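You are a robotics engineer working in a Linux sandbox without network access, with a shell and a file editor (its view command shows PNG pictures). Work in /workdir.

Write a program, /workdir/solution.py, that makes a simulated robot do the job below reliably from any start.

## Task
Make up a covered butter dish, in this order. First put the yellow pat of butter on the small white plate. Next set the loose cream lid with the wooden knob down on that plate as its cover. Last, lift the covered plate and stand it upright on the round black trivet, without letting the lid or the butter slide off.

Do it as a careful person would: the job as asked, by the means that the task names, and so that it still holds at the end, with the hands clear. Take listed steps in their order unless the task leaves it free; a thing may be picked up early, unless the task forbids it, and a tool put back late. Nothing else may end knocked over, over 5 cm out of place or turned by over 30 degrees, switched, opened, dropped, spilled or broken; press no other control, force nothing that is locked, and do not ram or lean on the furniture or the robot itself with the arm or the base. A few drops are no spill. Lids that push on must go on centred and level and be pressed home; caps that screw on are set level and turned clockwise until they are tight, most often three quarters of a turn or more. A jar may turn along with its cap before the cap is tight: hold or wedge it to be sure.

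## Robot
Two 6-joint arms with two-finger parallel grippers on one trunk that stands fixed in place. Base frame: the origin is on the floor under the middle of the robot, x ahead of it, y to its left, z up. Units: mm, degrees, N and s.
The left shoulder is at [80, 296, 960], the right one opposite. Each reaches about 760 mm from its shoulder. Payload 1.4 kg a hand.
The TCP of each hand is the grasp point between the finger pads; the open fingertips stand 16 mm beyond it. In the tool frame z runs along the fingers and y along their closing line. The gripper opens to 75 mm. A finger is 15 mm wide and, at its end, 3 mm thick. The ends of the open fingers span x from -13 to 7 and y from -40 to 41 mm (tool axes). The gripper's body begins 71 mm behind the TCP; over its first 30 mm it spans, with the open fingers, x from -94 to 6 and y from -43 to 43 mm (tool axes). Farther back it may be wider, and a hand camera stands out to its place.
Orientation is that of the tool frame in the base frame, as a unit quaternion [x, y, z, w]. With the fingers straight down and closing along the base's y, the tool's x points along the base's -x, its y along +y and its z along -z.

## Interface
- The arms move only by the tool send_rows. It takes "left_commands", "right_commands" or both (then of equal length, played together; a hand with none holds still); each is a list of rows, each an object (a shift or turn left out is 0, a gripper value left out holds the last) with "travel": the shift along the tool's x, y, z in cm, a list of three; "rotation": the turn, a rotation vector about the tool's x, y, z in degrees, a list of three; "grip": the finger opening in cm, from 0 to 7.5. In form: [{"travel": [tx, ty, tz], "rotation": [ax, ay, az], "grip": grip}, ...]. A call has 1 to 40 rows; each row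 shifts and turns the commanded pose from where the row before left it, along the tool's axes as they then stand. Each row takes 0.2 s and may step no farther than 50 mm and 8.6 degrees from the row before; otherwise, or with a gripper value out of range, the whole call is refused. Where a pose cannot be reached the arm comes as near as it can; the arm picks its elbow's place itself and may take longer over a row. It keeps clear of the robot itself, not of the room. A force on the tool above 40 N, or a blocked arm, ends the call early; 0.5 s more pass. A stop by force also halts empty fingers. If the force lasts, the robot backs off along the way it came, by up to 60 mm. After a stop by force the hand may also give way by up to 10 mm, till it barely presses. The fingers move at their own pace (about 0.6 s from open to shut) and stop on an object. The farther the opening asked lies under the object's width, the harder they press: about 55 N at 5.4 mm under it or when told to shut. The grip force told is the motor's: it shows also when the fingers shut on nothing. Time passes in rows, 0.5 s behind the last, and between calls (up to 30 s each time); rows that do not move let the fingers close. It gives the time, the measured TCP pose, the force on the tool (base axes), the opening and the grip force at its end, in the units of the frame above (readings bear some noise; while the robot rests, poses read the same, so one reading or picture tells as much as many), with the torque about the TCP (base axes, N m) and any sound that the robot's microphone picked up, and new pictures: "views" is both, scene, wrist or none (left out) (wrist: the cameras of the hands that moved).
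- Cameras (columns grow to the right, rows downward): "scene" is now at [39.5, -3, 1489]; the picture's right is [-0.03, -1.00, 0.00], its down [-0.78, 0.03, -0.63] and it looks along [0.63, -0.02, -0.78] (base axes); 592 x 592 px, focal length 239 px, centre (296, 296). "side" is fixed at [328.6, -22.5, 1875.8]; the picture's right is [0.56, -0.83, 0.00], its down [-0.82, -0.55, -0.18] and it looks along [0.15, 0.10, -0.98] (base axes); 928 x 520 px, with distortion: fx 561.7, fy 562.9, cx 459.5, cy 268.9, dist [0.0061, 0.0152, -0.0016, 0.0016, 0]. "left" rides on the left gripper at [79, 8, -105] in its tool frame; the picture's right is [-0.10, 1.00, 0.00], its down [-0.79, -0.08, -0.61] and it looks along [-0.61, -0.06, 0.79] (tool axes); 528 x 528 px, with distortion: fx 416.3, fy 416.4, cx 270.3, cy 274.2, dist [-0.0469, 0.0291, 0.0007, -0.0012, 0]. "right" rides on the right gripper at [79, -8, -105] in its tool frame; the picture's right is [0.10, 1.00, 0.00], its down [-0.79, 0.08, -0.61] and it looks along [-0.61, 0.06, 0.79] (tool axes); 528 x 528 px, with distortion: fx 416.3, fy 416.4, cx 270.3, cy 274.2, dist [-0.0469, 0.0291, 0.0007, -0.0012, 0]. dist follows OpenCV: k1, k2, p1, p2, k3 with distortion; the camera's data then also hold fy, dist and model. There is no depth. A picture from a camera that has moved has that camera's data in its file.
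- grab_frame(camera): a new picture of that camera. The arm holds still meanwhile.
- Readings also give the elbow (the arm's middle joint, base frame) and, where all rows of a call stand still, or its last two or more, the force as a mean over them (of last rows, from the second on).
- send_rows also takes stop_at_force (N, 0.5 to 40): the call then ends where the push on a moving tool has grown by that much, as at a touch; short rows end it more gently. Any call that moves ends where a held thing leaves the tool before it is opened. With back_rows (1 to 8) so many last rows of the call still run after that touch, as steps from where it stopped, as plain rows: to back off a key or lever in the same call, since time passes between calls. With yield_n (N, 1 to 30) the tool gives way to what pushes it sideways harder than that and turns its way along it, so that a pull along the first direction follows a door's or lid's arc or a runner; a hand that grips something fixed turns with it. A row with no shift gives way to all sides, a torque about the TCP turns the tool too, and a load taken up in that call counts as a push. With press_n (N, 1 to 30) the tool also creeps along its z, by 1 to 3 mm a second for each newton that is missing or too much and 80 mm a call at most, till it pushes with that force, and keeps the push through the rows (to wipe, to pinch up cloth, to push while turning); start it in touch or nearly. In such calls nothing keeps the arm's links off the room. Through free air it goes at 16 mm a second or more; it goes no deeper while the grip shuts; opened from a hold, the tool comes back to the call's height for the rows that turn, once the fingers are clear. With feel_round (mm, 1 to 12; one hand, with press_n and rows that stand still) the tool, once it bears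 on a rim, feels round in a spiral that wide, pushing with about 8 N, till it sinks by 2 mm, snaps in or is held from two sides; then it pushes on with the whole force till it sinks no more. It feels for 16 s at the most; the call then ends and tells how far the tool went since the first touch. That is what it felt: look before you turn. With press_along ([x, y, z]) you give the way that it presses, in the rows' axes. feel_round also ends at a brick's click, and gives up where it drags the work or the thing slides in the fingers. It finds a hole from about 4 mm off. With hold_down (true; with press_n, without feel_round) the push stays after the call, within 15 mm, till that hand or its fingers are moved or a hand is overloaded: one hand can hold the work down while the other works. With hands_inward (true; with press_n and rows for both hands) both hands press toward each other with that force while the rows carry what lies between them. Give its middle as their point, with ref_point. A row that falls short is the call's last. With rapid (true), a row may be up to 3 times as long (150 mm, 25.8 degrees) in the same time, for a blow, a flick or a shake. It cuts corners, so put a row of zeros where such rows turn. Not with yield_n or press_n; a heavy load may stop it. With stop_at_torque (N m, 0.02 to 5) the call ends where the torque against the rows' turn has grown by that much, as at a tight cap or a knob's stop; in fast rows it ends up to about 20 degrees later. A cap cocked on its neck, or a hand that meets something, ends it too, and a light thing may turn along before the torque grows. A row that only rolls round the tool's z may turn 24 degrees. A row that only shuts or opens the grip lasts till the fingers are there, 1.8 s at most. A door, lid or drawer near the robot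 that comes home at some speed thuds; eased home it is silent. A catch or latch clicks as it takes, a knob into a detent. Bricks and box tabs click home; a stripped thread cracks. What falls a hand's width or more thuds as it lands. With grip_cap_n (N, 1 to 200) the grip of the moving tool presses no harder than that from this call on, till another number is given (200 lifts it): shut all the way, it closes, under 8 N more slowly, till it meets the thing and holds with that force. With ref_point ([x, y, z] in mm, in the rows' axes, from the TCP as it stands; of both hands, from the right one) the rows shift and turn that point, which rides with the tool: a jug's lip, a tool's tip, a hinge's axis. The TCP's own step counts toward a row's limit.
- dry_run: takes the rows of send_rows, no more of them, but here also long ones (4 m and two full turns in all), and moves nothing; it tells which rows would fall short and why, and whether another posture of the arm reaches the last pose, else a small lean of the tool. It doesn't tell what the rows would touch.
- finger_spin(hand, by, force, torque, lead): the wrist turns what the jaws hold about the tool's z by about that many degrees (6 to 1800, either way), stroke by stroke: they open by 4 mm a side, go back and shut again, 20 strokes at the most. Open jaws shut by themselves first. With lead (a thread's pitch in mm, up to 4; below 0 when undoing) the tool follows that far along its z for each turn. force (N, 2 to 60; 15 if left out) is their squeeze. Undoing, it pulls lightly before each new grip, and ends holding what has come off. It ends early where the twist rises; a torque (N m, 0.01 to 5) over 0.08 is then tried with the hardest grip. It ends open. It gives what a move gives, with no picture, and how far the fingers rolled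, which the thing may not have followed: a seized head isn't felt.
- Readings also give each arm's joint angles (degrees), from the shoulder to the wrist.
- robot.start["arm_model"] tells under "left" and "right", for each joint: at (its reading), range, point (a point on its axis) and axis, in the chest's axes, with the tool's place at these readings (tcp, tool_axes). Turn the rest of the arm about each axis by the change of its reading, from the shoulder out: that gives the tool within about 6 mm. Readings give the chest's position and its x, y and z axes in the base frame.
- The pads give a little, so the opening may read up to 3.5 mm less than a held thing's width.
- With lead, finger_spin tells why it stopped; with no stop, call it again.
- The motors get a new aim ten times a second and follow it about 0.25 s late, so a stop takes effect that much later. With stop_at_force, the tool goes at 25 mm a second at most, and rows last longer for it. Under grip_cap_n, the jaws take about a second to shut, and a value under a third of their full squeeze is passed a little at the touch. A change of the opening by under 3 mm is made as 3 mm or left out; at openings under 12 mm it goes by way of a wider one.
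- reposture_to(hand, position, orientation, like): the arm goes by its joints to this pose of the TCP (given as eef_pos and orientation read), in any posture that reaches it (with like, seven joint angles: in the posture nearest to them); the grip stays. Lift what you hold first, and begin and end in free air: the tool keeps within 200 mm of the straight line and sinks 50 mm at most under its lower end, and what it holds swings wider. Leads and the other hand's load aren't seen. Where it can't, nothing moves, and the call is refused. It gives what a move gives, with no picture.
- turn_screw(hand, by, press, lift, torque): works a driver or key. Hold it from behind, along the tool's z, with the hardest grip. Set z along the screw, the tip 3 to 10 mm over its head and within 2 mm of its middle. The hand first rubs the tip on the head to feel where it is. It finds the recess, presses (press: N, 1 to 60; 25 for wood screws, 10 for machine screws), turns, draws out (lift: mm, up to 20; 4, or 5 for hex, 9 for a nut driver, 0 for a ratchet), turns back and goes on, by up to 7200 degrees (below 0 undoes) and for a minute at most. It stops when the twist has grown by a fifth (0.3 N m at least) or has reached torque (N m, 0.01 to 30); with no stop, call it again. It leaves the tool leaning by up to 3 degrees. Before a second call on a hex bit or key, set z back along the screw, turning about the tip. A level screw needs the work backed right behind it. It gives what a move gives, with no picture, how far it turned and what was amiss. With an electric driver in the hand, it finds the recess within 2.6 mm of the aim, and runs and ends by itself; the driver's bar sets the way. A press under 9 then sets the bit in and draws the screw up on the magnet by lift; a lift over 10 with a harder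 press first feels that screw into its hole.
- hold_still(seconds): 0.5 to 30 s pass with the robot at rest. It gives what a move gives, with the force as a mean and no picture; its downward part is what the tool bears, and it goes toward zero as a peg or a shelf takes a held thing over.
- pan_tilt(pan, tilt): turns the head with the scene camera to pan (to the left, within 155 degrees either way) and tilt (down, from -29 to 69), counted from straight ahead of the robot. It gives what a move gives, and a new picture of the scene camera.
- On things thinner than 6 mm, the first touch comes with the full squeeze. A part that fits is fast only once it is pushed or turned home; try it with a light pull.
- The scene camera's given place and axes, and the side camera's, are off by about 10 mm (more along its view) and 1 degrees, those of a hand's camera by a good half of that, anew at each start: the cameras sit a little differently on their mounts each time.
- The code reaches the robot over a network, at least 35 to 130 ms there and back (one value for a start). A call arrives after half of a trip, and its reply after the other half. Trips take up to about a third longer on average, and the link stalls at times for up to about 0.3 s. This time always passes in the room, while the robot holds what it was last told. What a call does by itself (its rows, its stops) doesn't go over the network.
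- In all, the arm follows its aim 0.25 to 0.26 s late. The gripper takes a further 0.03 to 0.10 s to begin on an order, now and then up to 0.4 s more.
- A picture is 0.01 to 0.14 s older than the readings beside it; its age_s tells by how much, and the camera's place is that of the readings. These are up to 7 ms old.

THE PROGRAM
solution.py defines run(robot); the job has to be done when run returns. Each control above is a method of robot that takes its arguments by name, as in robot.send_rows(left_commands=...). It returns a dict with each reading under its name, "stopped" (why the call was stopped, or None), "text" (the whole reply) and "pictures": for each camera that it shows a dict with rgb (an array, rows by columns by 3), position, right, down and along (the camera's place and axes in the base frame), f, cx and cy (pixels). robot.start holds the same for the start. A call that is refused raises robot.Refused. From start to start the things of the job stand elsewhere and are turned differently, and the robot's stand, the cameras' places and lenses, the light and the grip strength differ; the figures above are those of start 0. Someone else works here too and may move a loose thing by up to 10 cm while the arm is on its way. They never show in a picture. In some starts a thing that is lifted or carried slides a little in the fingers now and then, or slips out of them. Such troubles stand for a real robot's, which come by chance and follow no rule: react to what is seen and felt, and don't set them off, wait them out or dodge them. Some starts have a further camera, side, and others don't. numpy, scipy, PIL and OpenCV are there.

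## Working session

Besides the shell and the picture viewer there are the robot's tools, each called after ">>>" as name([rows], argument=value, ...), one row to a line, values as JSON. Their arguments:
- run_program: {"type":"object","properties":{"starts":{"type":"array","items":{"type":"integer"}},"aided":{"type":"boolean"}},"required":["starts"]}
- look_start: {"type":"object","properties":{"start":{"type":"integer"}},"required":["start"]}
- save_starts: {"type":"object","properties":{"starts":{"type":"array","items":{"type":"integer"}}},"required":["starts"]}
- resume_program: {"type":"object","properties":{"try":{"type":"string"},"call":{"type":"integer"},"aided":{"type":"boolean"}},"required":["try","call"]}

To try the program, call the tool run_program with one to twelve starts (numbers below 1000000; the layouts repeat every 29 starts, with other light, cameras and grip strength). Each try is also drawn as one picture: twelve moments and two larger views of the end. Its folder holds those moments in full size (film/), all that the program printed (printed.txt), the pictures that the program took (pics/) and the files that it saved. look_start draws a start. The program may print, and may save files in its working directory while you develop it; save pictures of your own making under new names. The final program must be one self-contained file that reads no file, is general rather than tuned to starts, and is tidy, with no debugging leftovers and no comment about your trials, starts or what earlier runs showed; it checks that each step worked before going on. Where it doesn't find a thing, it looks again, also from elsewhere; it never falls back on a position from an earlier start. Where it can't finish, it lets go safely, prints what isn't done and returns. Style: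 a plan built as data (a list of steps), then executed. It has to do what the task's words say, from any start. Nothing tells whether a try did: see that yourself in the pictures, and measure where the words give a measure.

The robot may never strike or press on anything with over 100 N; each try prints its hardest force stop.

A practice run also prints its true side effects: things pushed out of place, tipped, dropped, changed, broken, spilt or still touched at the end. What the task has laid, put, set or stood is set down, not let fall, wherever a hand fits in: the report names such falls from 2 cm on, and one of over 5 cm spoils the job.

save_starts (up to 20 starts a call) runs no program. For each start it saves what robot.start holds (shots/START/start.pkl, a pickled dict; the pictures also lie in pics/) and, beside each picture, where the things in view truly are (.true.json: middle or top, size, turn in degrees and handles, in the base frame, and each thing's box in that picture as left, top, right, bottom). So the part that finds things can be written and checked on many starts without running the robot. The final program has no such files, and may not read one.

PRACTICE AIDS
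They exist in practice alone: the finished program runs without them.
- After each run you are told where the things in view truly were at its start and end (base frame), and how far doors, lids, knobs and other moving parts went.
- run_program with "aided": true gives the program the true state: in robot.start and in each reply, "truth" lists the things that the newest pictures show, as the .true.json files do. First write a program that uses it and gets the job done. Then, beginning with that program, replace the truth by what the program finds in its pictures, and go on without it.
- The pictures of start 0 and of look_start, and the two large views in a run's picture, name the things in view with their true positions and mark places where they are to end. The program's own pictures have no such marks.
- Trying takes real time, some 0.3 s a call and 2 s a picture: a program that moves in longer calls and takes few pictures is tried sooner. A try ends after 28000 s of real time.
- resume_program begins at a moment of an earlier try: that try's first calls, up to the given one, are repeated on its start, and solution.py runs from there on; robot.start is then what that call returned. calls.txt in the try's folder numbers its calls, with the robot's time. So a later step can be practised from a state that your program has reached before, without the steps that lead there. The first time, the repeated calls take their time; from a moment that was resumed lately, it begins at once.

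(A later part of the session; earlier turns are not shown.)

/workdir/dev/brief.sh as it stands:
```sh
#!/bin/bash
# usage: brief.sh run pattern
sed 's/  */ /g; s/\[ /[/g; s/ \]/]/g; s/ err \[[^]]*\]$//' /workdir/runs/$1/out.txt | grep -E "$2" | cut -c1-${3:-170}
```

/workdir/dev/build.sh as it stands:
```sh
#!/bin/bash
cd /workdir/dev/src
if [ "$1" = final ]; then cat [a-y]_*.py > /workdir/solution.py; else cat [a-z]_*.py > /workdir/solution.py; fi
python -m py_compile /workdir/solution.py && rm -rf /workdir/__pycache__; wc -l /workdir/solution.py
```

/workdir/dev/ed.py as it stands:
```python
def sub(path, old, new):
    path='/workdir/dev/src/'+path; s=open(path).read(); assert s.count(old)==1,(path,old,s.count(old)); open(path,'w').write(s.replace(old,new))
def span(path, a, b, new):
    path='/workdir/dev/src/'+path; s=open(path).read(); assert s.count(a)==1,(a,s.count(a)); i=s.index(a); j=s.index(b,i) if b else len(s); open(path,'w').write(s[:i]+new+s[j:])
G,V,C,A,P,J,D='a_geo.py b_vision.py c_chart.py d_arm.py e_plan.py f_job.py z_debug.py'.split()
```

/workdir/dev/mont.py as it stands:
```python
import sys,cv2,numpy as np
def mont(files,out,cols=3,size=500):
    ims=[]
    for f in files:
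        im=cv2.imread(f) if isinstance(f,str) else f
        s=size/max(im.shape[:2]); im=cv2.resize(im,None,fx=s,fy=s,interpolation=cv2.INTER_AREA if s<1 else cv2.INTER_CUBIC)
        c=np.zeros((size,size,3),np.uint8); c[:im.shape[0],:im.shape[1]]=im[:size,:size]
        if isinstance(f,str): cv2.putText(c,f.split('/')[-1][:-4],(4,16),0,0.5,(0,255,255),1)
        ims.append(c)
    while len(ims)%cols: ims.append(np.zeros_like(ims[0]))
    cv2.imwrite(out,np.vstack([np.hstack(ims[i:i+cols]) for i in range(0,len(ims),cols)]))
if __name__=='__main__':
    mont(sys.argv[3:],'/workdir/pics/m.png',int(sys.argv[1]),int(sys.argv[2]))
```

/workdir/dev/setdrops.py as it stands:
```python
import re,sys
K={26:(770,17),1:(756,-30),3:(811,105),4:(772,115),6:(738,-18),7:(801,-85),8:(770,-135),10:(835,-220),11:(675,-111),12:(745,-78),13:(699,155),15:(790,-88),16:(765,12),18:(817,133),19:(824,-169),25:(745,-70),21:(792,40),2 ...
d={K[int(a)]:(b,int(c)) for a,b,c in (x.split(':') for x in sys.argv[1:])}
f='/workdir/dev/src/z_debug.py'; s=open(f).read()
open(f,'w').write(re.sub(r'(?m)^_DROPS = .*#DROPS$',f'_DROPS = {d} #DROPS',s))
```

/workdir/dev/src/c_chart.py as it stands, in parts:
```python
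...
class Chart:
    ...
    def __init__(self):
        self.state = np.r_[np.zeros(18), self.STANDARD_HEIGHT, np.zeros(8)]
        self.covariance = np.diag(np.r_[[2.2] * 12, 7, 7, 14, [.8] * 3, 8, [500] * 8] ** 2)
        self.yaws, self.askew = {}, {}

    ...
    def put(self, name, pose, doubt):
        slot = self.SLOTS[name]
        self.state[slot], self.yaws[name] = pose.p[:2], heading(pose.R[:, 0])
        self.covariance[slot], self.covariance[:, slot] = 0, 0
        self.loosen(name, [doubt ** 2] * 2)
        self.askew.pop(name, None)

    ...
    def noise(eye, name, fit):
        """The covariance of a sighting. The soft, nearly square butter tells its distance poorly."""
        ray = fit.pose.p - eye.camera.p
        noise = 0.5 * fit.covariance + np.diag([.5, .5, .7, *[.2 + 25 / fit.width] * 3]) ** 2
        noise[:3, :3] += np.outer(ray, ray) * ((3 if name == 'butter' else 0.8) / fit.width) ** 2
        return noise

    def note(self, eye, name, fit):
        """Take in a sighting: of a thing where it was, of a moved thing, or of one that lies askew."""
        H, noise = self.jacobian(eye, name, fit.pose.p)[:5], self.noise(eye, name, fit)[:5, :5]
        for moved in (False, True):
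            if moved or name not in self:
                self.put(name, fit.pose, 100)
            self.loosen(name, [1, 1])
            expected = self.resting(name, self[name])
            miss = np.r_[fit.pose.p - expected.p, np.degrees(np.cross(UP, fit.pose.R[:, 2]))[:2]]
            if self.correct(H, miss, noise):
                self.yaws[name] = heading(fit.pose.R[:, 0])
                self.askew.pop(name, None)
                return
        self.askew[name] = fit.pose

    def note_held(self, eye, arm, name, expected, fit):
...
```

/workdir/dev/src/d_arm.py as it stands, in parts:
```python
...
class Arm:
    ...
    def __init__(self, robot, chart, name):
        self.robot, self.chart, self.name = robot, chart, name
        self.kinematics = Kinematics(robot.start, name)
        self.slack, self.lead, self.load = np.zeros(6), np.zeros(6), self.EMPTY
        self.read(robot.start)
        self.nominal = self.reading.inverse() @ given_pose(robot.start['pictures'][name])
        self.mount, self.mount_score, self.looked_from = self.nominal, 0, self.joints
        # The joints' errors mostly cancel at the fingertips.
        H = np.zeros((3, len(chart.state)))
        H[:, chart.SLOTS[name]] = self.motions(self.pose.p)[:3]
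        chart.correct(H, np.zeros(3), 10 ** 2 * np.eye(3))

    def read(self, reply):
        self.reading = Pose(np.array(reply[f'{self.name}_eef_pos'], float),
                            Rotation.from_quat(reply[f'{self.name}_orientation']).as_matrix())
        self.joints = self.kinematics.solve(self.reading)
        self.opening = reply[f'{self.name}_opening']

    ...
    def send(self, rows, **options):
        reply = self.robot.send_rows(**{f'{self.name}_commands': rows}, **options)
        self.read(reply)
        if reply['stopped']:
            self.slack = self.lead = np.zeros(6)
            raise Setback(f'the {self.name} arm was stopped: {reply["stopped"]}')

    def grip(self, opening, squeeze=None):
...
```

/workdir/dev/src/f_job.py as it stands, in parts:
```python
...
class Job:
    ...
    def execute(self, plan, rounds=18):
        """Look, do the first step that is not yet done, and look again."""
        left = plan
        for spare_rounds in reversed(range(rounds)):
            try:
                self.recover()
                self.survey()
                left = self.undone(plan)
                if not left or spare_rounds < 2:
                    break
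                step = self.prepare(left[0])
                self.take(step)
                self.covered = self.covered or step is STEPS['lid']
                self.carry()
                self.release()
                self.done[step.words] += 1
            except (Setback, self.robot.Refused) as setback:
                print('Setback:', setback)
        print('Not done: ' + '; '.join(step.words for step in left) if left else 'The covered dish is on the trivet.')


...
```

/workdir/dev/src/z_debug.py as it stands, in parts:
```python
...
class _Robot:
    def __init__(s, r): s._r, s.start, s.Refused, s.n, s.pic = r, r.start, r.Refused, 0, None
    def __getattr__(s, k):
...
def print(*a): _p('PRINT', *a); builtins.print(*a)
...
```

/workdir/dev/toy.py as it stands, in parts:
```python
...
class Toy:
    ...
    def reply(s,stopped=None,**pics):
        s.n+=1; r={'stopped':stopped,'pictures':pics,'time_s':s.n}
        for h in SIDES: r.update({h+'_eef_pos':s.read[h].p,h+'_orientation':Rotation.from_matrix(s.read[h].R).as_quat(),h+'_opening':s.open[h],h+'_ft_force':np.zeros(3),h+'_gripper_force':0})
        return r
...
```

View /workdir/pics/m.png

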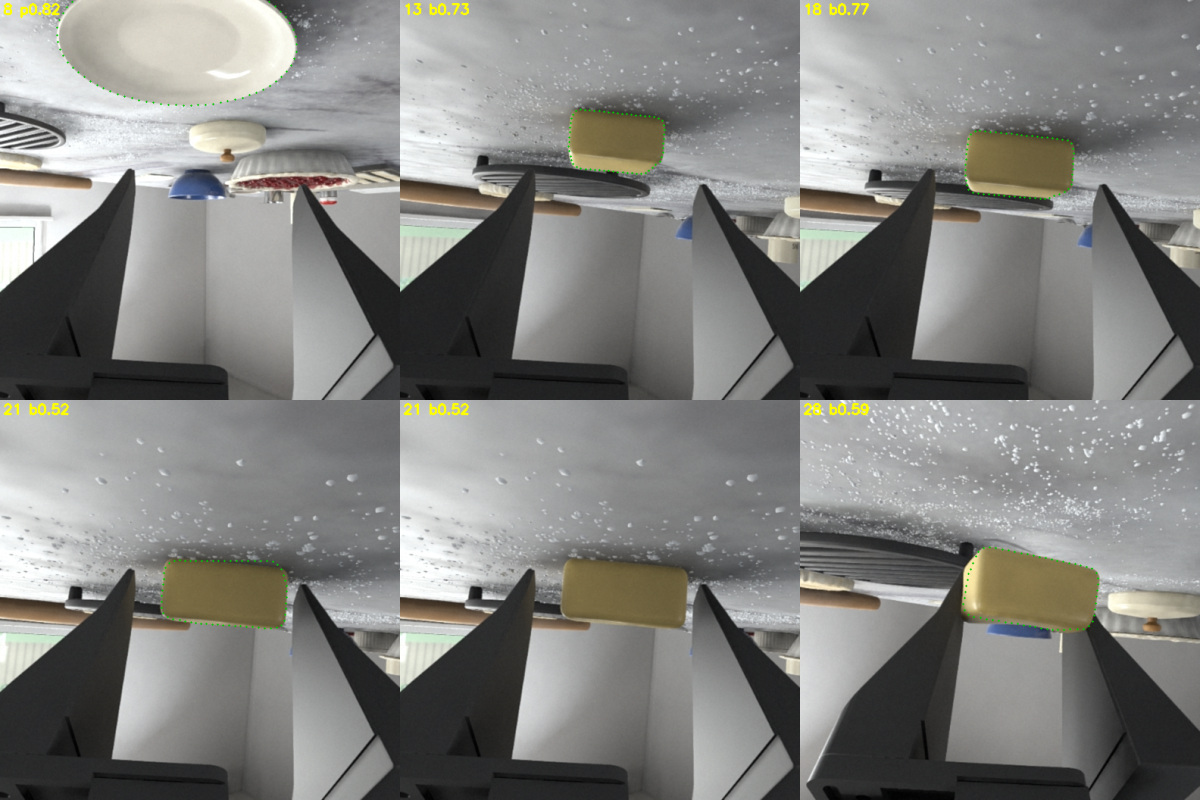

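```bash
cd /workdir/dev; cat > p8.py <<'E'
from ed import *
sub(C,"(3 if name == 'butter' else 0.8)","(2 if name == 'butter' else 0.8)")
sub(C,'''        self.askew[name] = fit.pose
''','''        self.put(name, fit.pose, 7)
        self.askew[name] = fit.pose
''')
sub(A,'''        self.slack, self.lead, self.load = np.zeros(6), np.zeros(6), self.EMPTY
''','''        self.slack, self.lead, self.load, self.knocks = np.zeros(6), np.zeros(6), self.EMPTY, 0
''')
sub(A,'''            self.slack = self.lead = np.zeros(6)
''','''            self.slack = self.lead = np.zeros(6)
            self.knocks += 'force' in reply['stopped']
''')
sub(J,"if not left or spare_rounds < 2:","if not left or spare_rounds < 2 or any(arm.knocks > 1 for arm in self.arms):")
sub(D,"def __init__(s, r): s._r,","def __init__(s, r): s._r,")
E
python p8.py; python setdrops.py 7:plate:92 1:butter:80 4:butter:96 10:plate:115 16:lid:62 18:butter:66; ./build.sh
```

```text
1428 /workdir/solution.py
```

>>> run_program(starts=[7,1,4,10,16,18], aided=true)

```text
start 7: the program ran to its end; ended at 352 s after 249 calls; force stops 0; side effects: none; picture: runs/023_start7/film.png
truly, at the start (base frame, mm): butter pat middle [580.0, -219.0, 921.0]; butter plate top [426.0, -70.0, 916.0], turned -19.0 degrees; lid middle [490.0, 144.0, 932.0], turned -90.0 degrees; side plate middle [426.0, -70.0, 920.0], turned -19.0 degrees; trivet top [801.0, -85.0, 928.0], turned 161.0 degrees; oven mode dial middle [324.0, -462.0, 817.0], turned to 0.0 degrees (shut 0.0, open 270.0); cherry pie middle [535.0, 394.0, 939.0], turned -90.0 degrees; baking unit top drawer middle [581.0, 140.0, 744.0], slid to 0.0 (shut 0.0, open 420.0); front left hob knob middle [488.0, -528.0, 924.0], turned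 to 0.0 degrees (shut 0.0, open 180.0); back left hob knob middle [488.0, -618.0, 924.0], turned to 0.0 degrees (shut 0.0, open 180.0)
truly, at the end (base frame, mm): butter pat middle [794.0, -71.0, 945.0]; butter plate top [794.0, -84.0, 934.0], turned -75.0 degrees; lid middle [789.0, -76.0, 964.0], turned -170.0 degrees; side plate middle [794.0, -84.0, 938.0], turned -75.0 degrees; trivet top [801.0, -85.0, 928.0], turned 161.0 degrees; oven mode dial middle [324.0, -462.0, 817.0], turned to 0.0 degrees (shut 0.0, open 270.0); front left hob knob middle [488.0, -528.0, 924.0], turned to 0.0 degrees (shut 0.0, open 180.0); back left hob knob middle [488.0, -618.0, 924.0], turned to 0.0 degrees (shut 0.0, open 180.0); cherry pie middle [535.0, 394.0, 939.0], turned -90.0 degrees; white pie dish middle [535.0, 394.0, 932.0], turned -90.0 degrees; pastry strip middle [436.0, 721.0, 916.0]; back right hob knob middle [488.0, -708.0, 924.0], turned to 0.0 degrees (shut 0.0, open 180.0); pastry strip middle [483.0, 720.0, 916.0]; pastry strip middle [527.0, 724.0, 916.0]; oven temperature dial middle [324.0, -802.0, 817.0], turned to 0.0 degrees (shut 0.0, open 260.0); front right hob knob middle [488.0, -798.0, 924.0], turned to 0.0 degrees (shut 0.0, open 180.0)
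truly, parts that move: oven mode dial turns from 0 (shut) to 270 (open) degrees: 0 at the start, 0 to 0 on the way, 0 at the end; baking unit top drawer slides from 0 (shut) to 420 (open) mm: 0 at the start, 0 to 0 on the way, 0 at the end; front left hob knob turns from 0 (shut) to 180 (open) degrees: 0 at the start, 0 to 0 on the way, 0 at the end; back left hob knob turns from 0 (shut) to 180 (open) degrees: 0 at the start, 0 to 0 on the way, 0 at the end; back right hob knob turns from 0 (shut) to 180 (open) degrees: 0 at the start, 0 to 0 on the way, 0 at the end; oven temperature dial turns from 0 (shut) to 260 (open) degrees: 0 at the start, 0 to 0 on the way, 0 at the end; front right hob knob turns from 0 (shut) to 180 (open) degrees: 0 at the start, 0 to 0 on the way, 0 at the end
Setback: HARNESS let go
The covered dish is on the trivet.

start 1: the program ran to its end; ended at 254 s after 173 calls; force stops 0; side effects: none; picture: runs/023_start1/film.png
truly, at the start (base frame, mm): butter pat middle [517.0, -190.0, 921.0]; butter plate top [461.0, -23.0, 916.0], turned -179.0 degrees; lid middle [489.0, 170.0, 932.0], turned -90.0 degrees; side plate middle [461.0, -23.0, 920.0], turned -179.0 degrees; trivet top [756.0, -30.0, 928.0], turned 9.0 degrees; oven mode dial middle [374.0, -512.0, 817.0], turned to 0.0 degrees (shut 0.0, open 270.0); white pie dish middle [534.0, 420.0, 932.0], turned -90.0 degrees; cherry pie middle [534.0, 420.0, 939.0], turned -90.0 degrees; front left hob knob middle [538.0, -578.0, 924.0], turned to 0.0 degrees (shut 0.0, open 180.0); baking unit top drawer middle [631.0, 90.0, 744.0], slid to 0.0 (shut 0.0, open 420.0); back left hob knob middle [538.0, -668.0, 924.0], turned to 0.0 degrees (shut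 0.0, open 180.0)
truly, at the end (base frame, mm): butter pat middle [745.0, -28.0, 945.0]; butter plate top [745.0, -31.0, 934.0], turned 168.0 degrees; lid middle [741.0, -33.0, 964.0], turned -122.0 degrees; side plate middle [745.0, -31.0, 938.0], turned 168.0 degrees; trivet top [756.0, -30.0, 928.0], turned 9.0 degrees; oven mode dial middle [374.0, -512.0, 817.0], turned to 0.0 degrees (shut 0.0, open 270.0); cherry pie middle [534.0, 420.0, 939.0], turned -90.0 degrees; white pie dish middle [534.0, 420.0, 932.0], turned -90.0 degrees; front left hob knob middle [538.0, -578.0, 924.0], turned to 0.0 degrees (shut 0.0, open 180.0); pastry strip middle [435.0, 747.0, 916.0]; back left hob knob middle [538.0, -668.0, 924.0], turned to 0.0 degrees (shut 0.0, open 180.0); pastry strip middle [482.0, 746.0, 916.0]; pastry strip middle [526.0, 750.0, 916.0]; back right hob knob middle [538.0, -758.0, 924.0], turned to 0.0 degrees (shut 0.0, open 180.0)
truly, parts that move: oven mode dial turns from 0 (shut) to 270 (open) degrees: 0 at the start, 0 to 0 on the way, 0 at the end; front left hob knob turns from 0 (shut) to 180 (open) degrees: 0 at the start, 0 to 0 on the way, 0 at the end; baking unit top drawer slides from 0 (shut) to 420 (open) mm: 0 at the start, 0 to 0 on the way, 0 at the end; back left hob knob turns from 0 (shut) to 180 (open) degrees: 0 at the start, 0 to 0 on the way, 0 at the end; back right hob knob turns from 0 (shut) to 180 (open) degrees: 0 at the start, 0 to 0 on the way, 0 at the end
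Setback: HARNESS let go
The covered dish is on the trivet.

start 4: the program ran to its end; ended at 266 s after 195 calls; force stops 0; side effects: none; picture: runs/023_start4/film.png
truly, at the start (base frame, mm): butter pat middle [480.0, -54.0, 921.0]; butter plate top [485.0, 96.0, 916.0], turned -87.0 degrees; lid middle [483.0, 270.0, 932.0], turned -90.0 degrees; side plate middle [485.0, 96.0, 920.0], turned -87.0 degrees; trivet top [772.0, 115.0, 928.0], turned 27.0 degrees; oven mode dial middle [274.0, -412.0, 817.0], turned to 0.0 degrees (shut 0.0, open 270.0); front left hob knob middle [438.0, -478.0, 924.0], turned to 0.0 degrees (shut 0.0, open 180.0); back right hob knob middle [438.0, -658.0, 924.0], turned to 0.0 degrees (shut 0.0, open 180.0); cherry pie middle [528.0, 520.0, 939.0], turned -90.0 degrees; white pie dish middle [528.0, 520.0, 932.0], turned -90.0 degrees; baking unit top drawer middle [531.0, 190.0, 744.0], slid to 0.0 (shut 0.0, open 420.0); hob grate middle [674.0, -434.0, 931.0], turned -90.0 degrees
truly, at the end (base frame, mm): butter pat middle [769.0, 120.0, 945.0]; butter plate top [763.0, 114.0, 934.0], turned -104.0 degrees; lid middle [759.0, 115.0, 964.0], turned -96.0 degrees; side plate middle [763.0, 114.0, 938.0], turned -104.0 degrees; trivet top [772.0, 115.0, 928.0], turned 27.0 degrees; oven mode dial middle [274.0, -412.0, 817.0], turned to 0.0 degrees (shut 0.0, open 270.0); front left hob knob middle [438.0, -478.0, 924.0], turned to 0.0 degrees (shut 0.0, open 180.0); back left hob knob middle [438.0, -568.0, 924.0], turned to 0.0 degrees (shut 0.0, open 180.0); cherry pie middle [528.0, 520.0, 939.0], turned -90.0 degrees; back right hob knob middle [438.0, -658.0, 924.0], turned to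 0.0 degrees (shut 0.0, open 180.0); white pie dish middle [528.0, 520.0, 932.0], turned -90.0 degrees; oven temperature dial middle [274.0, -752.0, 817.0], turned to 0.0 degrees (shut 0.0, open 260.0); front right hob knob middle [438.0, -748.0, 924.0], turned to 0.0 degrees (shut 0.0, open 180.0)
truly, parts that move: oven mode dial turns from 0 (shut) to 270 (open) degrees: 0 at the start, 0 to 0 on the way, 0 at the end; front left hob knob turns from 0 (shut) to 180 (open) degrees: 0 at the start, 0 to 0 on the way, 0 at the end; back right hob knob turns from 0 (shut) to 180 (open) degrees: 0 at the start, 0 to 0 on the way, 0 at the end; baking unit top drawer slides from 0 (shut) to 420 (open) mm: 0 at the start, 0 to 0 on the way, 0 at the end; back left hob knob turns from 0 (shut) to 180 (open) degrees: 0 at the start, 0 to 0 on the way, 0 at the end; baking unit middle drawer slides from 0 (shut) to 420 (open) mm: 0 at the start, 0 to 0 on the way, 0 at the end; oven temperature dial turns from 0 (shut) to 260 (open) degrees: 0 at the start, 0 to 0 on the way, 0 at the end; front right hob knob turns from 0 (shut) to 180 (open) degrees: 0 at the start, 0 to 0 on the way, 0 at the end
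Setback: HARNESS let go
The covered dish is on the trivet.

start 10: the program ran to its end; ended at 705 s after 497 calls; force stops 0; side effects: none; picture: runs/023_start10/film.png
truly, at the start (base frame, mm): butter pat middle [644.0, -353.0, 921.0]; butter plate top [448.0, -149.0, 916.0], turned -108.0 degrees; lid middle [541.0, 20.0, 932.0], turned -90.0 degrees; side plate middle [448.0, -149.0, 920.0], turned -108.0 degrees; trivet top [835.0, -220.0, 928.0], turned -109.0 degrees; white pie dish middle [586.0, 270.0, 932.0], turned -90.0 degrees; cherry pie middle [586.0, 270.0, 939.0], turned -90.0 degrees; oven mode dial middle [324.0, -662.0, 817.0], turned to 0.0 degrees (shut 0.0, open 270.0); front left hob knob middle [488.0, -728.0, 924.0], turned to 0.0 degrees (shut 0.0, open 180.0); pastry strip middle [578.0, 600.0, 916.0]; pastry strip middle [627.0, 597.0, 916.0]
truly, at the end (base frame, mm): butter pat middle [828.0, -211.0, 945.0]; butter plate top [830.0, -220.0, 934.0], turned -147.0 degrees; lid middle [826.0, -218.0, 963.0], turned -157.0 degrees; side plate middle [830.0, -220.0, 938.0], turned -147.0 degrees; trivet top [835.0, -220.0, 928.0], turned -109.0 degrees; oven mode dial middle [324.0, -662.0, 817.0], turned to 0.0 degrees (shut 0.0, open 270.0); pastry strip middle [487.0, 597.0, 916.0]; pastry strip middle [534.0, 596.0, 916.0]; front left hob knob middle [488.0, -728.0, 924.0], turned to 0.0 degrees (shut 0.0, open 180.0); pastry strip middle [578.0, 600.0, 916.0]; cherry pie middle [586.0, 270.0, 939.0], turned -90.0 degrees; white pie dish middle [586.0, 270.0, 932.0], turned -90.0 degrees; pastry strip middle [627.0, 597.0, 916.0]
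truly, parts that move: oven mode dial turns from 0 (shut) to 270 (open) degrees: 0 at the start, 0 to 0 on the way, 0 at the end; front left hob knob turns from 0 (shut) to 180 (open) degrees: 0 at the start, 0 to 0 on the way, 0 at the end; back left hob knob turns from 0 (shut) to 180 (open) degrees: 0 at the start, 0 to 0 on the way, 0 at the end; baking unit top drawer slides from 0 (shut) to 420 (open) mm: 0 at the start, 0 to 0 on the way, 0 at the end; baking unit middle drawer slides from 0 (shut) to 420 (open) mm: 0 at the start, 0 to 0 on the way, 0 at the end
Setback: HARNESS let go
Setback: the place for the plate is out of reach
Setback: the plate is not where it was
Setback: the place for the plate is out of reach
The covered dish is on the trivet.

start 16: the program ran to its end; ended at 287 s after 206 calls; force stops 0; side effects: none; picture: runs/023_start16/film.png
truly, at the start (base frame, mm): butter pat middle [606.0, -63.0, 921.0]; butter plate top [446.0, 69.0, 916.0], turned -107.0 degrees; lid middle [581.0, 270.0, 932.0], turned -90.0 degrees; side plate middle [446.0, 69.0, 920.0], turned -107.0 degrees; trivet top [765.0, 12.0, 928.0], turned 163.0 degrees; oven mode dial middle [274.0, -412.0, 817.0], turned to 0.0 degrees (shut 0.0, open 270.0); front left hob knob middle [438.0, -478.0, 924.0], turned to 0.0 degrees (shut 0.0, open 180.0); back left hob knob middle [438.0, -568.0, 924.0], turned to 0.0 degrees (shut 0.0, open 180.0); baking unit top drawer middle [531.0, 190.0, 744.0], slid to 0.0 (shut 0.0, open 420.0); cherry pie middle [626.0, 520.0, 939.0], turned -90.0 degrees; white pie dish middle [626.0, 520.0, 932.0], turned -90.0 degrees
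truly, at the end (base frame, mm): butter pat middle [758.0, 14.0, 945.0]; butter plate top [760.0, 12.0, 934.0], turned -98.0 degrees; lid middle [759.0, 16.0, 963.0], turned -109.0 degrees; side plate middle [760.0, 12.0, 938.0], turned -98.0 degrees; trivet top [765.0, 12.0, 928.0], turned 163.0 degrees; oven mode dial middle [274.0, -412.0, 817.0], turned to 0.0 degrees (shut 0.0, open 270.0); front left hob knob middle [438.0, -478.0, 924.0], turned to 0.0 degrees (shut 0.0, open 180.0); back left hob knob middle [438.0, -568.0, 924.0], turned to 0.0 degrees (shut 0.0, open 180.0); back right hob knob middle [438.0, -658.0, 924.0], turned to 0.0 degrees (shut 0.0, open 180.0); oven temperature dial middle [274.0, -752.0, 817.0], turned to 0.0 degrees (shut 0.0, open 260.0); front right hob knob middle [438.0, -748.0, 924.0], turned to 0.0 degrees (shut 0.0, open 180.0); cherry pie middle [626.0, 520.0, 939.0], turned -90.0 degrees; white pie dish middle [626.0, 520.0, 932.0], turned -90.0 degrees
truly, parts that move: oven mode dial turns from 0 (shut) to 270 (open) degrees: 0 at the start, 0 to 0 on the way, 0 at the end; front left hob knob turns from 0 (shut) to 180 (open) degrees: 0 at the start, 0 to 0 on the way, 0 at the end; back left hob knob turns from 0 (shut) to 180 (open) degrees: 0 at the start, 0 to 0 on the way, 0 at the end; baking unit top drawer slides from 0 (shut) to 420 (open) mm: 0 at the start, 0 to 0 on the way, 0 at the end; oven temperature dial turns from 0 (shut) to 260 (open) degrees: 0 at the start, 0 to 0 on the way, 0 at the end; back right hob knob turns from 0 (shut) to 180 (open) degrees: 0 at the start, 0 to 0 on the way, 0 at the end; front right hob knob turns from 0 (shut) to 180 (open) degrees: 0 at the start, 0 to 0 on the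 way, 0 at the end
Setback: HARNESS let go
The covered dish is on the trivet.

start 18: the program ran to its end; ended at 552 s after 263 calls; force stops 0; side effects: butter pat was let fall 3 cm into its place; picture: runs/023_start18/film.png
truly, at the start (base frame, mm): butter pat middle [505.0, -89.0, 921.0]; butter plate top [537.0, 193.0, 916.0], turned 87.0 degrees; lid middle [513.0, 370.0, 932.0], turned -90.0 degrees; side plate middle [537.0, 193.0, 920.0], turned 87.0 degrees; trivet top [817.0, 133.0, 928.0], turned -123.0 degrees; back left hob knob middle [438.0, -468.0, 924.0], turned to 0.0 degrees (shut 0.0, open 180.0); front left hob knob middle [438.0, -378.0, 924.0], turned to 0.0 degrees (shut 0.0, open 180.0); back right hob knob middle [438.0, -558.0, 924.0], turned to 0.0 degrees (shut 0.0, open 180.0); oven mode dial middle [274.0, -312.0, 817.0], turned to 0.0 degrees (shut 0.0, open 270.0); oven temperature dial middle [274.0, -652.0, 817.0], turned to 0.0 degrees (shut 0.0, open 260.0); baking unit top drawer middle [531.0, 290.0, 744.0], slid to 0.0 (shut 0.0, open 420.0); cherry pie middle [558.0, 620.0, 939.0], turned -90.0 degrees; white pie dish middle [558.0, 620.0, 932.0], turned -90.0 degrees
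truly, at the end (base frame, mm): butter pat middle [518.0, 155.0, 932.0]; butter plate top [528.0, 189.0, 916.0], turned 102.0 degrees; lid middle [513.0, 370.0, 932.0], turned -90.0 degrees; side plate middle [528.0, 189.0, 920.0], turned 102.0 degrees; trivet top [817.0, 133.0, 928.0], turned -123.0 degrees; back left hob knob middle [438.0, -468.0, 924.0], turned to 0.0 degrees (shut 0.0, open 180.0); front left hob knob middle [438.0, -378.0, 924.0], turned to 0.0 degrees (shut 0.0, open 180.0); back right hob knob middle [438.0, -558.0, 924.0], turned to 0.0 degrees (shut 0.0, open 180.0); oven mode dial middle [274.0, -312.0, 817.0], turned to 0.0 degrees (shut 0.0, open 270.0); oven temperature dial middle [274.0, -652.0, 817.0], turned to 0.0 degrees (shut 0.0, open 260.0); front right hob knob middle [438.0, -648.0, 924.0], turned to 0.0 degrees (shut 0.0, open 180.0); cherry pie middle [558.0, 620.0, 939.0], turned -90.0 degrees; white pie dish middle [558.0, 620.0, 932.0], turned -90.0 degrees
truly, parts that move: back left hob knob turns from 0 (shut) to 180 (open) degrees: 0 at the start, 0 to 0 on the way, 0 at the end; front left hob knob turns from 0 (shut) to 180 (open) degrees: 0 at the start, 0 to 0 on the way, 0 at the end; back right hob knob turns from 0 (shut) to 180 (open) degrees: 0 at the start, 0 to 0 on the way, 0 at the end; oven mode dial turns from 0 (shut) to 270 (open) degrees: 0 at the start, 0 to 0 on the way, 0 at the end; oven temperature dial turns from 0 (shut) to 260 (open) degrees: 0 at the start, 0 to 0 on the way, 0 at the end; baking unit top drawer slides from 0 (shut) to 420 (open) mm: 0 at the start, 0 to 0 on the way, 0 at the end; front right hob knob turns from 0 (shut) to 180 (open) degrees: 0 at the start, 0 to 0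 on the way, 0 at the end
Setback: HARNESS let go
Setback: the butter is not where it was
Setback: the butter is not where it was
Setback: the butter is not in the fingers
Setback: the butter is not where it was
Setback: the butter is not where it was
Setback: the butter is not where it was
Setback: the butter is not where it was
Setback: the butter is not where it was
Setback: the butter is not where it was
Setback: the butter is not where it was
Setback: the butter is not where it was
Setback: the butter is not where it was
Setback: the butter is not where it was
Setback: the butter is not where it was
Setback: the butter is not where it was
Not done: put the butter on the plate; cover the plate with the lid; stand the covered plate on the trivet
```

```bash
cd /workdir/dev; ls -la /workdir/runs/023_start18/ | head; grep -c . /workdir/solution.py; grep -n "fit.pose, 7" src/c_chart.py; ./brief.sh 023_start18 '== take|PRINT|grip \(0|butter|grasp' 130 | awk '$1>28 || $1=="PRINT"' | uniq | head -64
```

```text
total 89388
drwxr-xr-x   4 agent agent     4096 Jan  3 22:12 .
drwxr-xr-x 135 agent agent     4096 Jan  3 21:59 ..
-rw-r--r--   1 agent agent     5661 Jan  1  1970 calls.txt
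drwxr-xr-x   2 agent agent     4096 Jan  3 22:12 film
-rw-r--r--   1 agent agent  1016289 Jan  1  1970 film.png
-rw-r--r--   1 agent agent 90338702 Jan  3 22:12 log.pkl
-rw-r--r--   1 agent agent    57454 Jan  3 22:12 out.txt
drwxr-xr-x   2 agent agent    12288 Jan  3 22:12 pics
-rw-r--r--   1 agent agent      733 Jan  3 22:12 printed.txt
1200
105:        self.put(name, fit.pose, 7)
29 fit butter 1 0.77 [537. 4. 946.3] tilt 0.2 -true [6. -0. -1.7]
32 fit butter 1 0.83 [547.5 100.7 944.6] tilt 1.0 -true [6.5 -1.3 -4.4]
33 fit butter 1 0.79 [547.5 104.7 947.6] tilt 0.4 -true [6.5 2.7 -1.4]
PRINT Setback: HARNESS let go
40 fit butter 6 0.15 COLOUR [-9 11 4 17] [545.1 133.2 904.4] tilt 0.2 -true [9.1 -27.8 -11.6]
40 fit butter 6 0.63 COLOUR [26 14 3 4] [543.4 163. 910.3] tilt 5.9 -true [7.4 2. -5.7]
43 fit butter 150 0.78 [546.6 161.2 906.1] tilt 0.2 -true [10.6 0.2 -9.9]
43 note butter 0.78 [546.2 147.7 912.4] inn [-2.5 32.8 0.7] 0.4 -true [10.2 -13.3 -3.6]
43 grasp left [541.9 148.2 932.] lean 30 skew 12 m45 clear 44 cpu 0.0
43 == take ['put the butter on the plate']
43 grasp left [541.9 148.2 932.] lean 30 skew 12 m45 clear 44 cpu 0.0
51 fit butter 6 0.68 [546.8 148.4 907.6] tilt 0.5 -true [10.8 -12.6 -8.4]
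51 fit butter 6 0.71 [545.3 148.4 908.7] tilt 2.7 -true [9.3 -12.6 -7.3]
51 note butter 0.68 [545.7 148.6 911.9] inn [-0.4 0.3 -4.9] 0.5 -true [9.7 -12.4 -4.1]
51 grasp left [541.4 149.3 931.5] lean 30 skew 8 m46 clear 44 cpu 0.0
54 fit butter 6 0.68 [545.9 149.2 912.1] tilt 0.3 -true [9.9 -11.8 -3.9]
54 fit butter 6 0.71 [546.5 148.9 912.2] tilt 2.5 -true [10.5 -12.1 -3.8]
54 note butter 0.68 [545.7 149. 911.9] inn [0.2 0.6 0.2] 0.3 -true [9.7 -12. -4.1]
59 fit butter 6 0.68 [544.9 147.6 912.8] tilt 0.2 -true [8.9 -13.4 -3.2]
59 fit butter 6 0.67 [545.3 147.4 913.] tilt 2.2 -true [9.3 -13.6 -3.]
59 note butter 0.68 [545.5 148.1 911.9] inn [-0.8 -1.4 0.9] 0.2 -true [9.5 -12.9 -4.1]
65 fit butter 6 0.34 [543.5 143.1 914.8] tilt 0.3 -true [7.5 -14.9 -2.2]
65 fit butter 6 0.57 [544.7 147.4 911.7] tilt 7.1 -true [8.7 -10.6 -5.3]
65 fit butter 54 0.36 [542.9 143.4 915.3] tilt 0.8 -true [6.9 -14.6 -1.7]
65 fit butter 6 0.56 [544.9 147.4 911.8] tilt 7.0 -true [8.9 -10.6 -5.2]
PRINT Setback: the butter is not where it was
69 fit butter 150 0.75 [542.9 147.1 910.2] tilt 0.3 -true [6.9 -12.9 -5.8]
69 note butter 0.75 [543.8 147.1 912.1] inn [-2.2 -1.3 -0.7] 0.3 -true [7.8 -12.9 -3.9]
69 grasp left [539.4 147.3 931.6] lean 30 skew 15 m46 clear 44 cpu 0.0
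69 == take ['put the butter on the plate']
69 grasp left [539.4 147.3 931.6] lean 30 skew 15 m46 clear 44 cpu 0.0
77 fit butter 6 0.63 [545.2 147.3 910.4] tilt 0.3 -true [9.2 -12.7 -5.6]
77 fit butter 6 0.70 [545.1 147.1 909.7] tilt 3.0 -true [9.1 -12.9 -6.3]
77 note butter 0.63 [543.9 147.3 912.2] inn [1.3 -0.1 -1.8] 0.3 -true [7.9 -12.7 -3.8]
77 grasp left [539.6 147.7 931.8] lean 30 skew 12 m46 clear 44 cpu 0.0
80 fit butter 6 0.70 [544.8 148.6 911.7] tilt 0.2 -true [8.8 -11.4 -4.3]
80 fit butter 6 0.72 [545.7 148.3 911.4] tilt 1.8 -true [9.7 -11.7 -4.6]
80 note butter 0.70 [544.1 148. 912.3] inn [0.8 1.3 -0.6] 0.2 -true [8.1 -12. -3.7]
85 fit butter 6 0.73 [544.6 146.8 912.3] tilt 0.2 -true [8.6 -13.2 -3.7]
85 note butter 0.73 [544.2 147.3 912.2] inn [0.5 -1.3 -0.] 0.2 -true [8.2 -12.7 -3.8]
91 fit butter 6 0.36 [544. 143.3 911.4] tilt 0.3 -true [8. -14.7 -5.6]
91 fit butter 6 0.49 [544. 146.2 912.] tilt 7.6 -true [8. -11.8 -5.]
91 fit butter 54 0.36 [544.4 143.5 911.] tilt 0.9 -true [8.4 -14.5 -6.]
91 fit butter 6 0.51 [543.7 146.2 912.] tilt 7.1 -true [7.7 -11.8 -5.]
PRINT Setback: the butter is not where it was
95 fit butter 150 0.75 [544.1 146.5 911.2] tilt 0.2 -true [8.1 -13.5 -4.8]
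95 note butter 0.75 [544. 146.8 912.6] inn [0.5 -0.7 -0.3] 0.2 -true [8. -13.2 -3.4]
95 grasp left [539.7 146.7 932.1] lean 30 skew 18 m45 clear 44 cpu 0.0
95 == take ['put the butter on the plate']
95 grasp left [539.7 146.7 932.1] lean 30 skew 18 m45 clear 44 cpu 0.0
103 fit butter 6 0.66 [547. 145.9 909.1] tilt 0.5 -true [11. -14.1 -6.9]
103 fit butter 6 0.69 [543.6 145.3 911.9] tilt 4.1 -true [7.6 -14.7 -4.1]
103 note butter 0.66 [544.3 146.7 912.6] inn [2.7 -0.9 -3.3] 0.5 -true [8.3 -13.3 -3.4]
103 grasp left [540. 146.6 932.2] lean 30 skew 19 m45 clear 44 cpu 0.0
106 fit butter 6 0.53 [545.5 148.5 912.] tilt 0.1 -true [9.5 -11.5 -4.]
106 fit butter 6 0.61 [546.9 148.2 912.2] tilt 4.3 -true [10.9 -11.8 -3.8]
106 note butter 0.53 [544.5 147.7 912.8] inn [1.2 1.9 -0.6] 0.1 -true [8.5 -12.3 -3.2]
109 fit butter 6 0.68 [545. 147.7 912.5] tilt 0.2 -true [9. -12.3 -3.5]
109 fit butter 6 0.71 [545.3 147.6 912.9] tilt 2.0 -true [9.3 -12.4 -3.1]
109 note butter 0.68 [544.6 147.8 912.7] inn [0.5 0.1 -0.2] 0.2 -true [8.6 -12.2 -3.3]
115 fit butter 6 0.47 [543.3 141.8 912.9] tilt 0.2 -true [7.3 -15.2 -4.1]
115 fit butter 6 0.54 [542.3 143.8 913.9] tilt 5.6 -true [6.3 -13.2 -3.1]
115 note butter 0.47 [544.2 144. 912.7] inn [-1.3 -5.9 0.2] 0.2 -true [8.2 -13. -4.3]
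119 grip (0, 3.5) 43.1 2.9 t 183.8
```

```bash
cd /workdir/dev; ./brief.sh 023_start18 'plate' 130 | awk '$1>28 && $1<70' | head -14; echo; ./brief.sh 023_start18 'PRINT|butter' 130 | awk '$1>119 && $1<165' | head -24; python show.py 3 400 023_start18 40r 51 59 65r 65 $(./brief.sh 023_start18 'fit butter 54' | awk '$1>125{print $1"r"; exit}')
```

```text
30 fit plate 1 0.78 [542.3 193.6 908.6] tilt 0.5 -true [5.3 0.6 -1.4]
30 note plate 0.78 [542.1 193.2 908.2] inn [0.3 0.2 0.1] 0.5 -true [5.1 0.2 -1.8]
33 fit plate 1 0.73 [543.4 192.5 907.] tilt 0.4 -true [6.4 -0.5 -3.]
33 note plate 0.73 [543.1 192.1 907.2] inn [0.4 0. -0.5] 0.4 -true [6.1 -0.9 -2.8]
40 fit plate 1 0.53 [543. 196.7 906.9] tilt 0.7 -true [6. 3.7 -3.1]
40 fit plate 1 0.56 [542. 197.2 907.2] tilt 0.7 -true [5. 4.2 -2.8]
40 note plate 0.53 [543.6 193.3 906.6] inn [-0. 4.6 -0.3] 0.7 -true [6.6 0.3 -3.4]
43 fit plate 25 0.89 [543.8 194.1 904.7] tilt 1.3 -true [6.8 1.1 -5.3]
43 note plate 0.89 [542.7 193.3 906.2] inn [-0.1 0.5 -1.3] 1.2 -true [5.7 0.3 -3.8]
43 == take ['put the butter on the plate']
46 fit plate 1 0.83 [545.4 180.8 906.9] tilt 0.6 -true [8.4 -12.2 -3.1]
46 note plate 0.83 [544.6 181.4 906.2] inn [1.9 -0.4 0.4] 0.6 -true [7.6 -11.6 -3.8]
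49 fit plate 1 0.80 [543.1 179.9 906.4] tilt 0.8 -true [6.1 -13.1 -3.6]
49 note plate 0.80 [544.5 180.4 906.5] inn [-1.6 -1.8 0.1] 0.8 -true [7.5 -12.6 -3.5]

123 fit butter 1 0.32 [542.4 143.4 939.4] tilt 6.6 -true [10.4 -9.6 -9.6]
128 fit butter 6 0.28 [524.4 139.3 907.3] tilt 0.6 -true [6.4 -15.7 -13.7]
128 fit butter 6 0.34 [520.8 142.5 903.4] tilt 7.3 -true [2.8 -12.5 -17.6]
131 fit butter 150 0.53 [528.2 144.1 911.7] tilt 0.2 -true [10.2 -10.9 -9.3]
131 note butter 0.53 [530.1 143.5 912.5] inn [-12.9 2.1 -0.6] 0.2 -true [12.1 -11.5 -8.5]
131 == take ['put the butter on the plate']
139 fit butter 6 0.24 [527.2 143. 911.3] tilt 0.0 -true [9.2 -12. -9.7]
139 fit butter 6 0.28 [528.9 140.3 903.9] tilt 16.5 -true [10.9 -14.7 -17.1]
139 fit butter 54 0.24 [526.4 143.2 911.9] tilt 0.2 -true [8.4 -11.8 -9.1]
139 fit butter 6 0.28 [528. 140.1 905.3] tilt 17.5 -true [10. -14.9 -15.7]
142 fit butter 150 0.53 [529.8 143.4 911.9] tilt 0.2 -true [11.8 -11.6 -9.1]
142 note butter 0.53 [529.7 143.4 912.6] inn [-0.5 -0.2 -0.4] 0.2 -true [11.7 -11.6 -8.4]
142 == take ['put the butter on the plate']
150 fit butter 6 0.21 [527.8 144.8 910.7] tilt 0.1 -true [9.8 -10.2 -10.3]
150 fit butter 6 0.29 [531.8 139.1 899.2] tilt 13.1 -true [13.8 -15.9 -21.8]
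150 fit butter 54 0.23 [539.6 134.3 904.2] tilt 0.1 -true [21.6 -20.7 -16.8]
150 fit butter 6 0.30 [535.2 139.5 894.8] tilt 10.3 -true [17.2 -15.5 -26.2]
153 fit butter 150 0.54 [530. 143.4 912.1] tilt 0.2 -true [12. -11.6 -8.9]
153 note butter 0.54 [529.6 143.3 912.7] inn [-0. -0. -0.5] 0.2 -true [11.6 -11.7 -8.3]
153 == take ['put the butter on the plate']
161 fit butter 6 0.23 [527.1 142.9 910.8] tilt 0.1 -true [9.1 -12.1 -10.2]
161 fit butter 6 0.29 [527.9 139.9 904.4] tilt 17.8 -true [9.9 -15.1 -16.6]
161 fit butter 54 0.22 [521.1 142.1 911.4] tilt 0.1 -true [3.1 -12.9 -9.6]
161 fit butter 6 0.24 [521.9 141.1 910.] tilt 4.6 -true [3.9 -13.9 -11.]
```

View /workdir/pics/m.png

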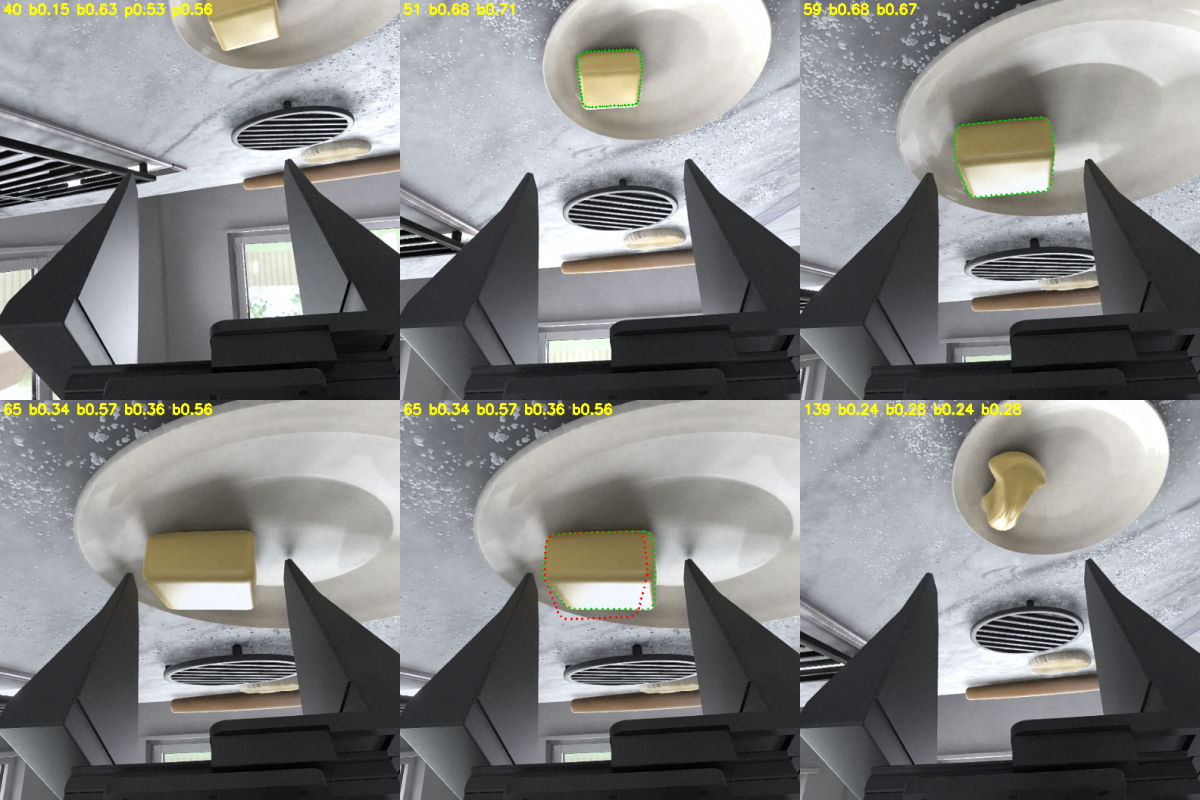

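```bash
cd /workdir/dev; cat > creep.py <<'E'
import re,glob,sys
rows=[]
for d in sorted(sum([glob.glob(f'/workdir/runs/{a}*/out.txt') for a in sys.argv[1:]],[])):
    t=open(d).read()
    for m in re.finditer(r'grip \(0, 3.5\) ([\d.]+) ([\d.]+)(.*?)== release',t,re.S):
        w=[float(x) for x in re.findall(r' w ([\d.]+) ',m[3])]
        rows.append((d.split('/')[3],float(m[1]),float(m[2]),w))
import numpy as np
d=[r[1]-min(r[3]) for r in rows if r[3] and min(r[3])>5]
print(len(rows),np.percentile(d,[10,50,80,90]).round(1),'force',np.percentile([r[2] for r in rows],[0,50,100]))
for r in rows:
    if r[3] and r[1]-min(r[3])>1.5: print(r[0],r[1],r[2],r[3][:9])
E
python creep.py 012 013 014 015 016 017 019 02; ./brief.sh 023_start18 'move|grip' 130 | awk '$1>109 && $1<127'
```

```text
88 [0.  0.  0.2 3.5] force [1.5 4.  5.7]
012_start1 42.8 3.5 [42.8, 40.7, 40.7, 40.7, 40.7, 40.7, 40.7]
012_start17 39.6 2.6 [36.3, 36.3, 36.3, 36.3, 36.3, 36.3, 36.3]
014_start10 39.5 2.9 [34.2, 30.6, 30.6, 30.6, 30.6, 30.6, 30.6, 30.6]
016_start34 36.8 3.6 [36.8, 13.1]
017_start38 36.9 4.7 [36.9, 36.9, 34.8, 34.8, 34.8, 34.8, 34.8]
020_start12 43.3 2.3 [39.9, 39.7, 39.7, 39.7, 39.7, 39.7, 39.7, 39.7, 39.7]
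020_start6 42.6 2.6 [39.0, 39.0, 33.3, 31.7, 31.7]
021_start1 41.9 4.7 [41.9, 38.9, 38.6]
021_start12 36.3 2.9 [0.0]
021_start12 41.6 2.6 [20.3]
021_start12 39.9 2.4 [39.9, 29.4]
021_start7 45.6 1.8 [42.2, 42.1, 42.1, 42.1, 42.1, 42.1]
022_start15 37.0 3.7 [36.8, 33.7, 33.5, 33.5, 33.5, 33.5]
022_start7 45.5 1.5 [42.1, 11.9]
023_start18 43.1 2.9 [42.8, 37.5, 29.7]
110 move l [537 148 938] by [6 2 -12] err [2.7 0.6 2.8] 0.8 F [-2.4 -1.1 0.7] w 69.7 m45
111 move l [540 148 932] by [1 1 -9] err [2.8 1.3 7.2] 1.3 F [-5.2 -1.2 1.] w 69.7 m45
112 move l [540 148 932] by [-3 -1 -7] err [5.1 -0.5 3.5] 1.2 F [0.8 -0.1 4.2] w 69.7 m45
113 move l [540 148 932] by [-5 0 -4] err [5.3 -0.4 3.4] 1.4 F [4.8 -0. 5.2] w 69.7 m45
114 move l [540 148 932] by [-5 0 -3] err [4.7 -1.1 3.4] 1.2 F [2.3 0.4 3.1] w 69.7 m45
116 move l [540 144 932] by [-4 -4 -3] err [3.4 3.5 3.1] 1.3 F [-5.3 1.3 3.3] w 69.7 m44
117 move l [540 144 932] by [-3 -4 -3] err [3.2 2.9 3.] 1.1 F [-0.5 1.4 3.1] w 69.7 m44
118 move l [540 144 932] by [-3 -3 -3] err [3. 2.2 3.1] 1.3 F [-0.1 1.8 4.4] w 69.7 m44
119 grip (0, 3.5) 43.1 2.9 t 183.8
120 move l [539 143 964] by [0 0 31] err [-14.8 -2.3 -22.4] 5.8 F [0.2 1.4 -1.4] w 42.8 m36
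121 move l [539 143 964] by [15 2 22] err [-2.1 -2.5 -13.4] 2.1 F [-1.6 0. -2.3] w 37.5 m36
122 move l [539 143 964] by [2 3 13] err [0.7 -0.5 2.5] 0.4 F [-7.1 0.1 -3.5] w 29.7 m36
125 grip (36.2,) 36.1 0.0 t 194.7
126 move l [523 142 999] by [-16 -6 31] err [-0.1 2.2 -1.5] 0.4 F [0. 0.2 -3.2] w 36.1 m34
```

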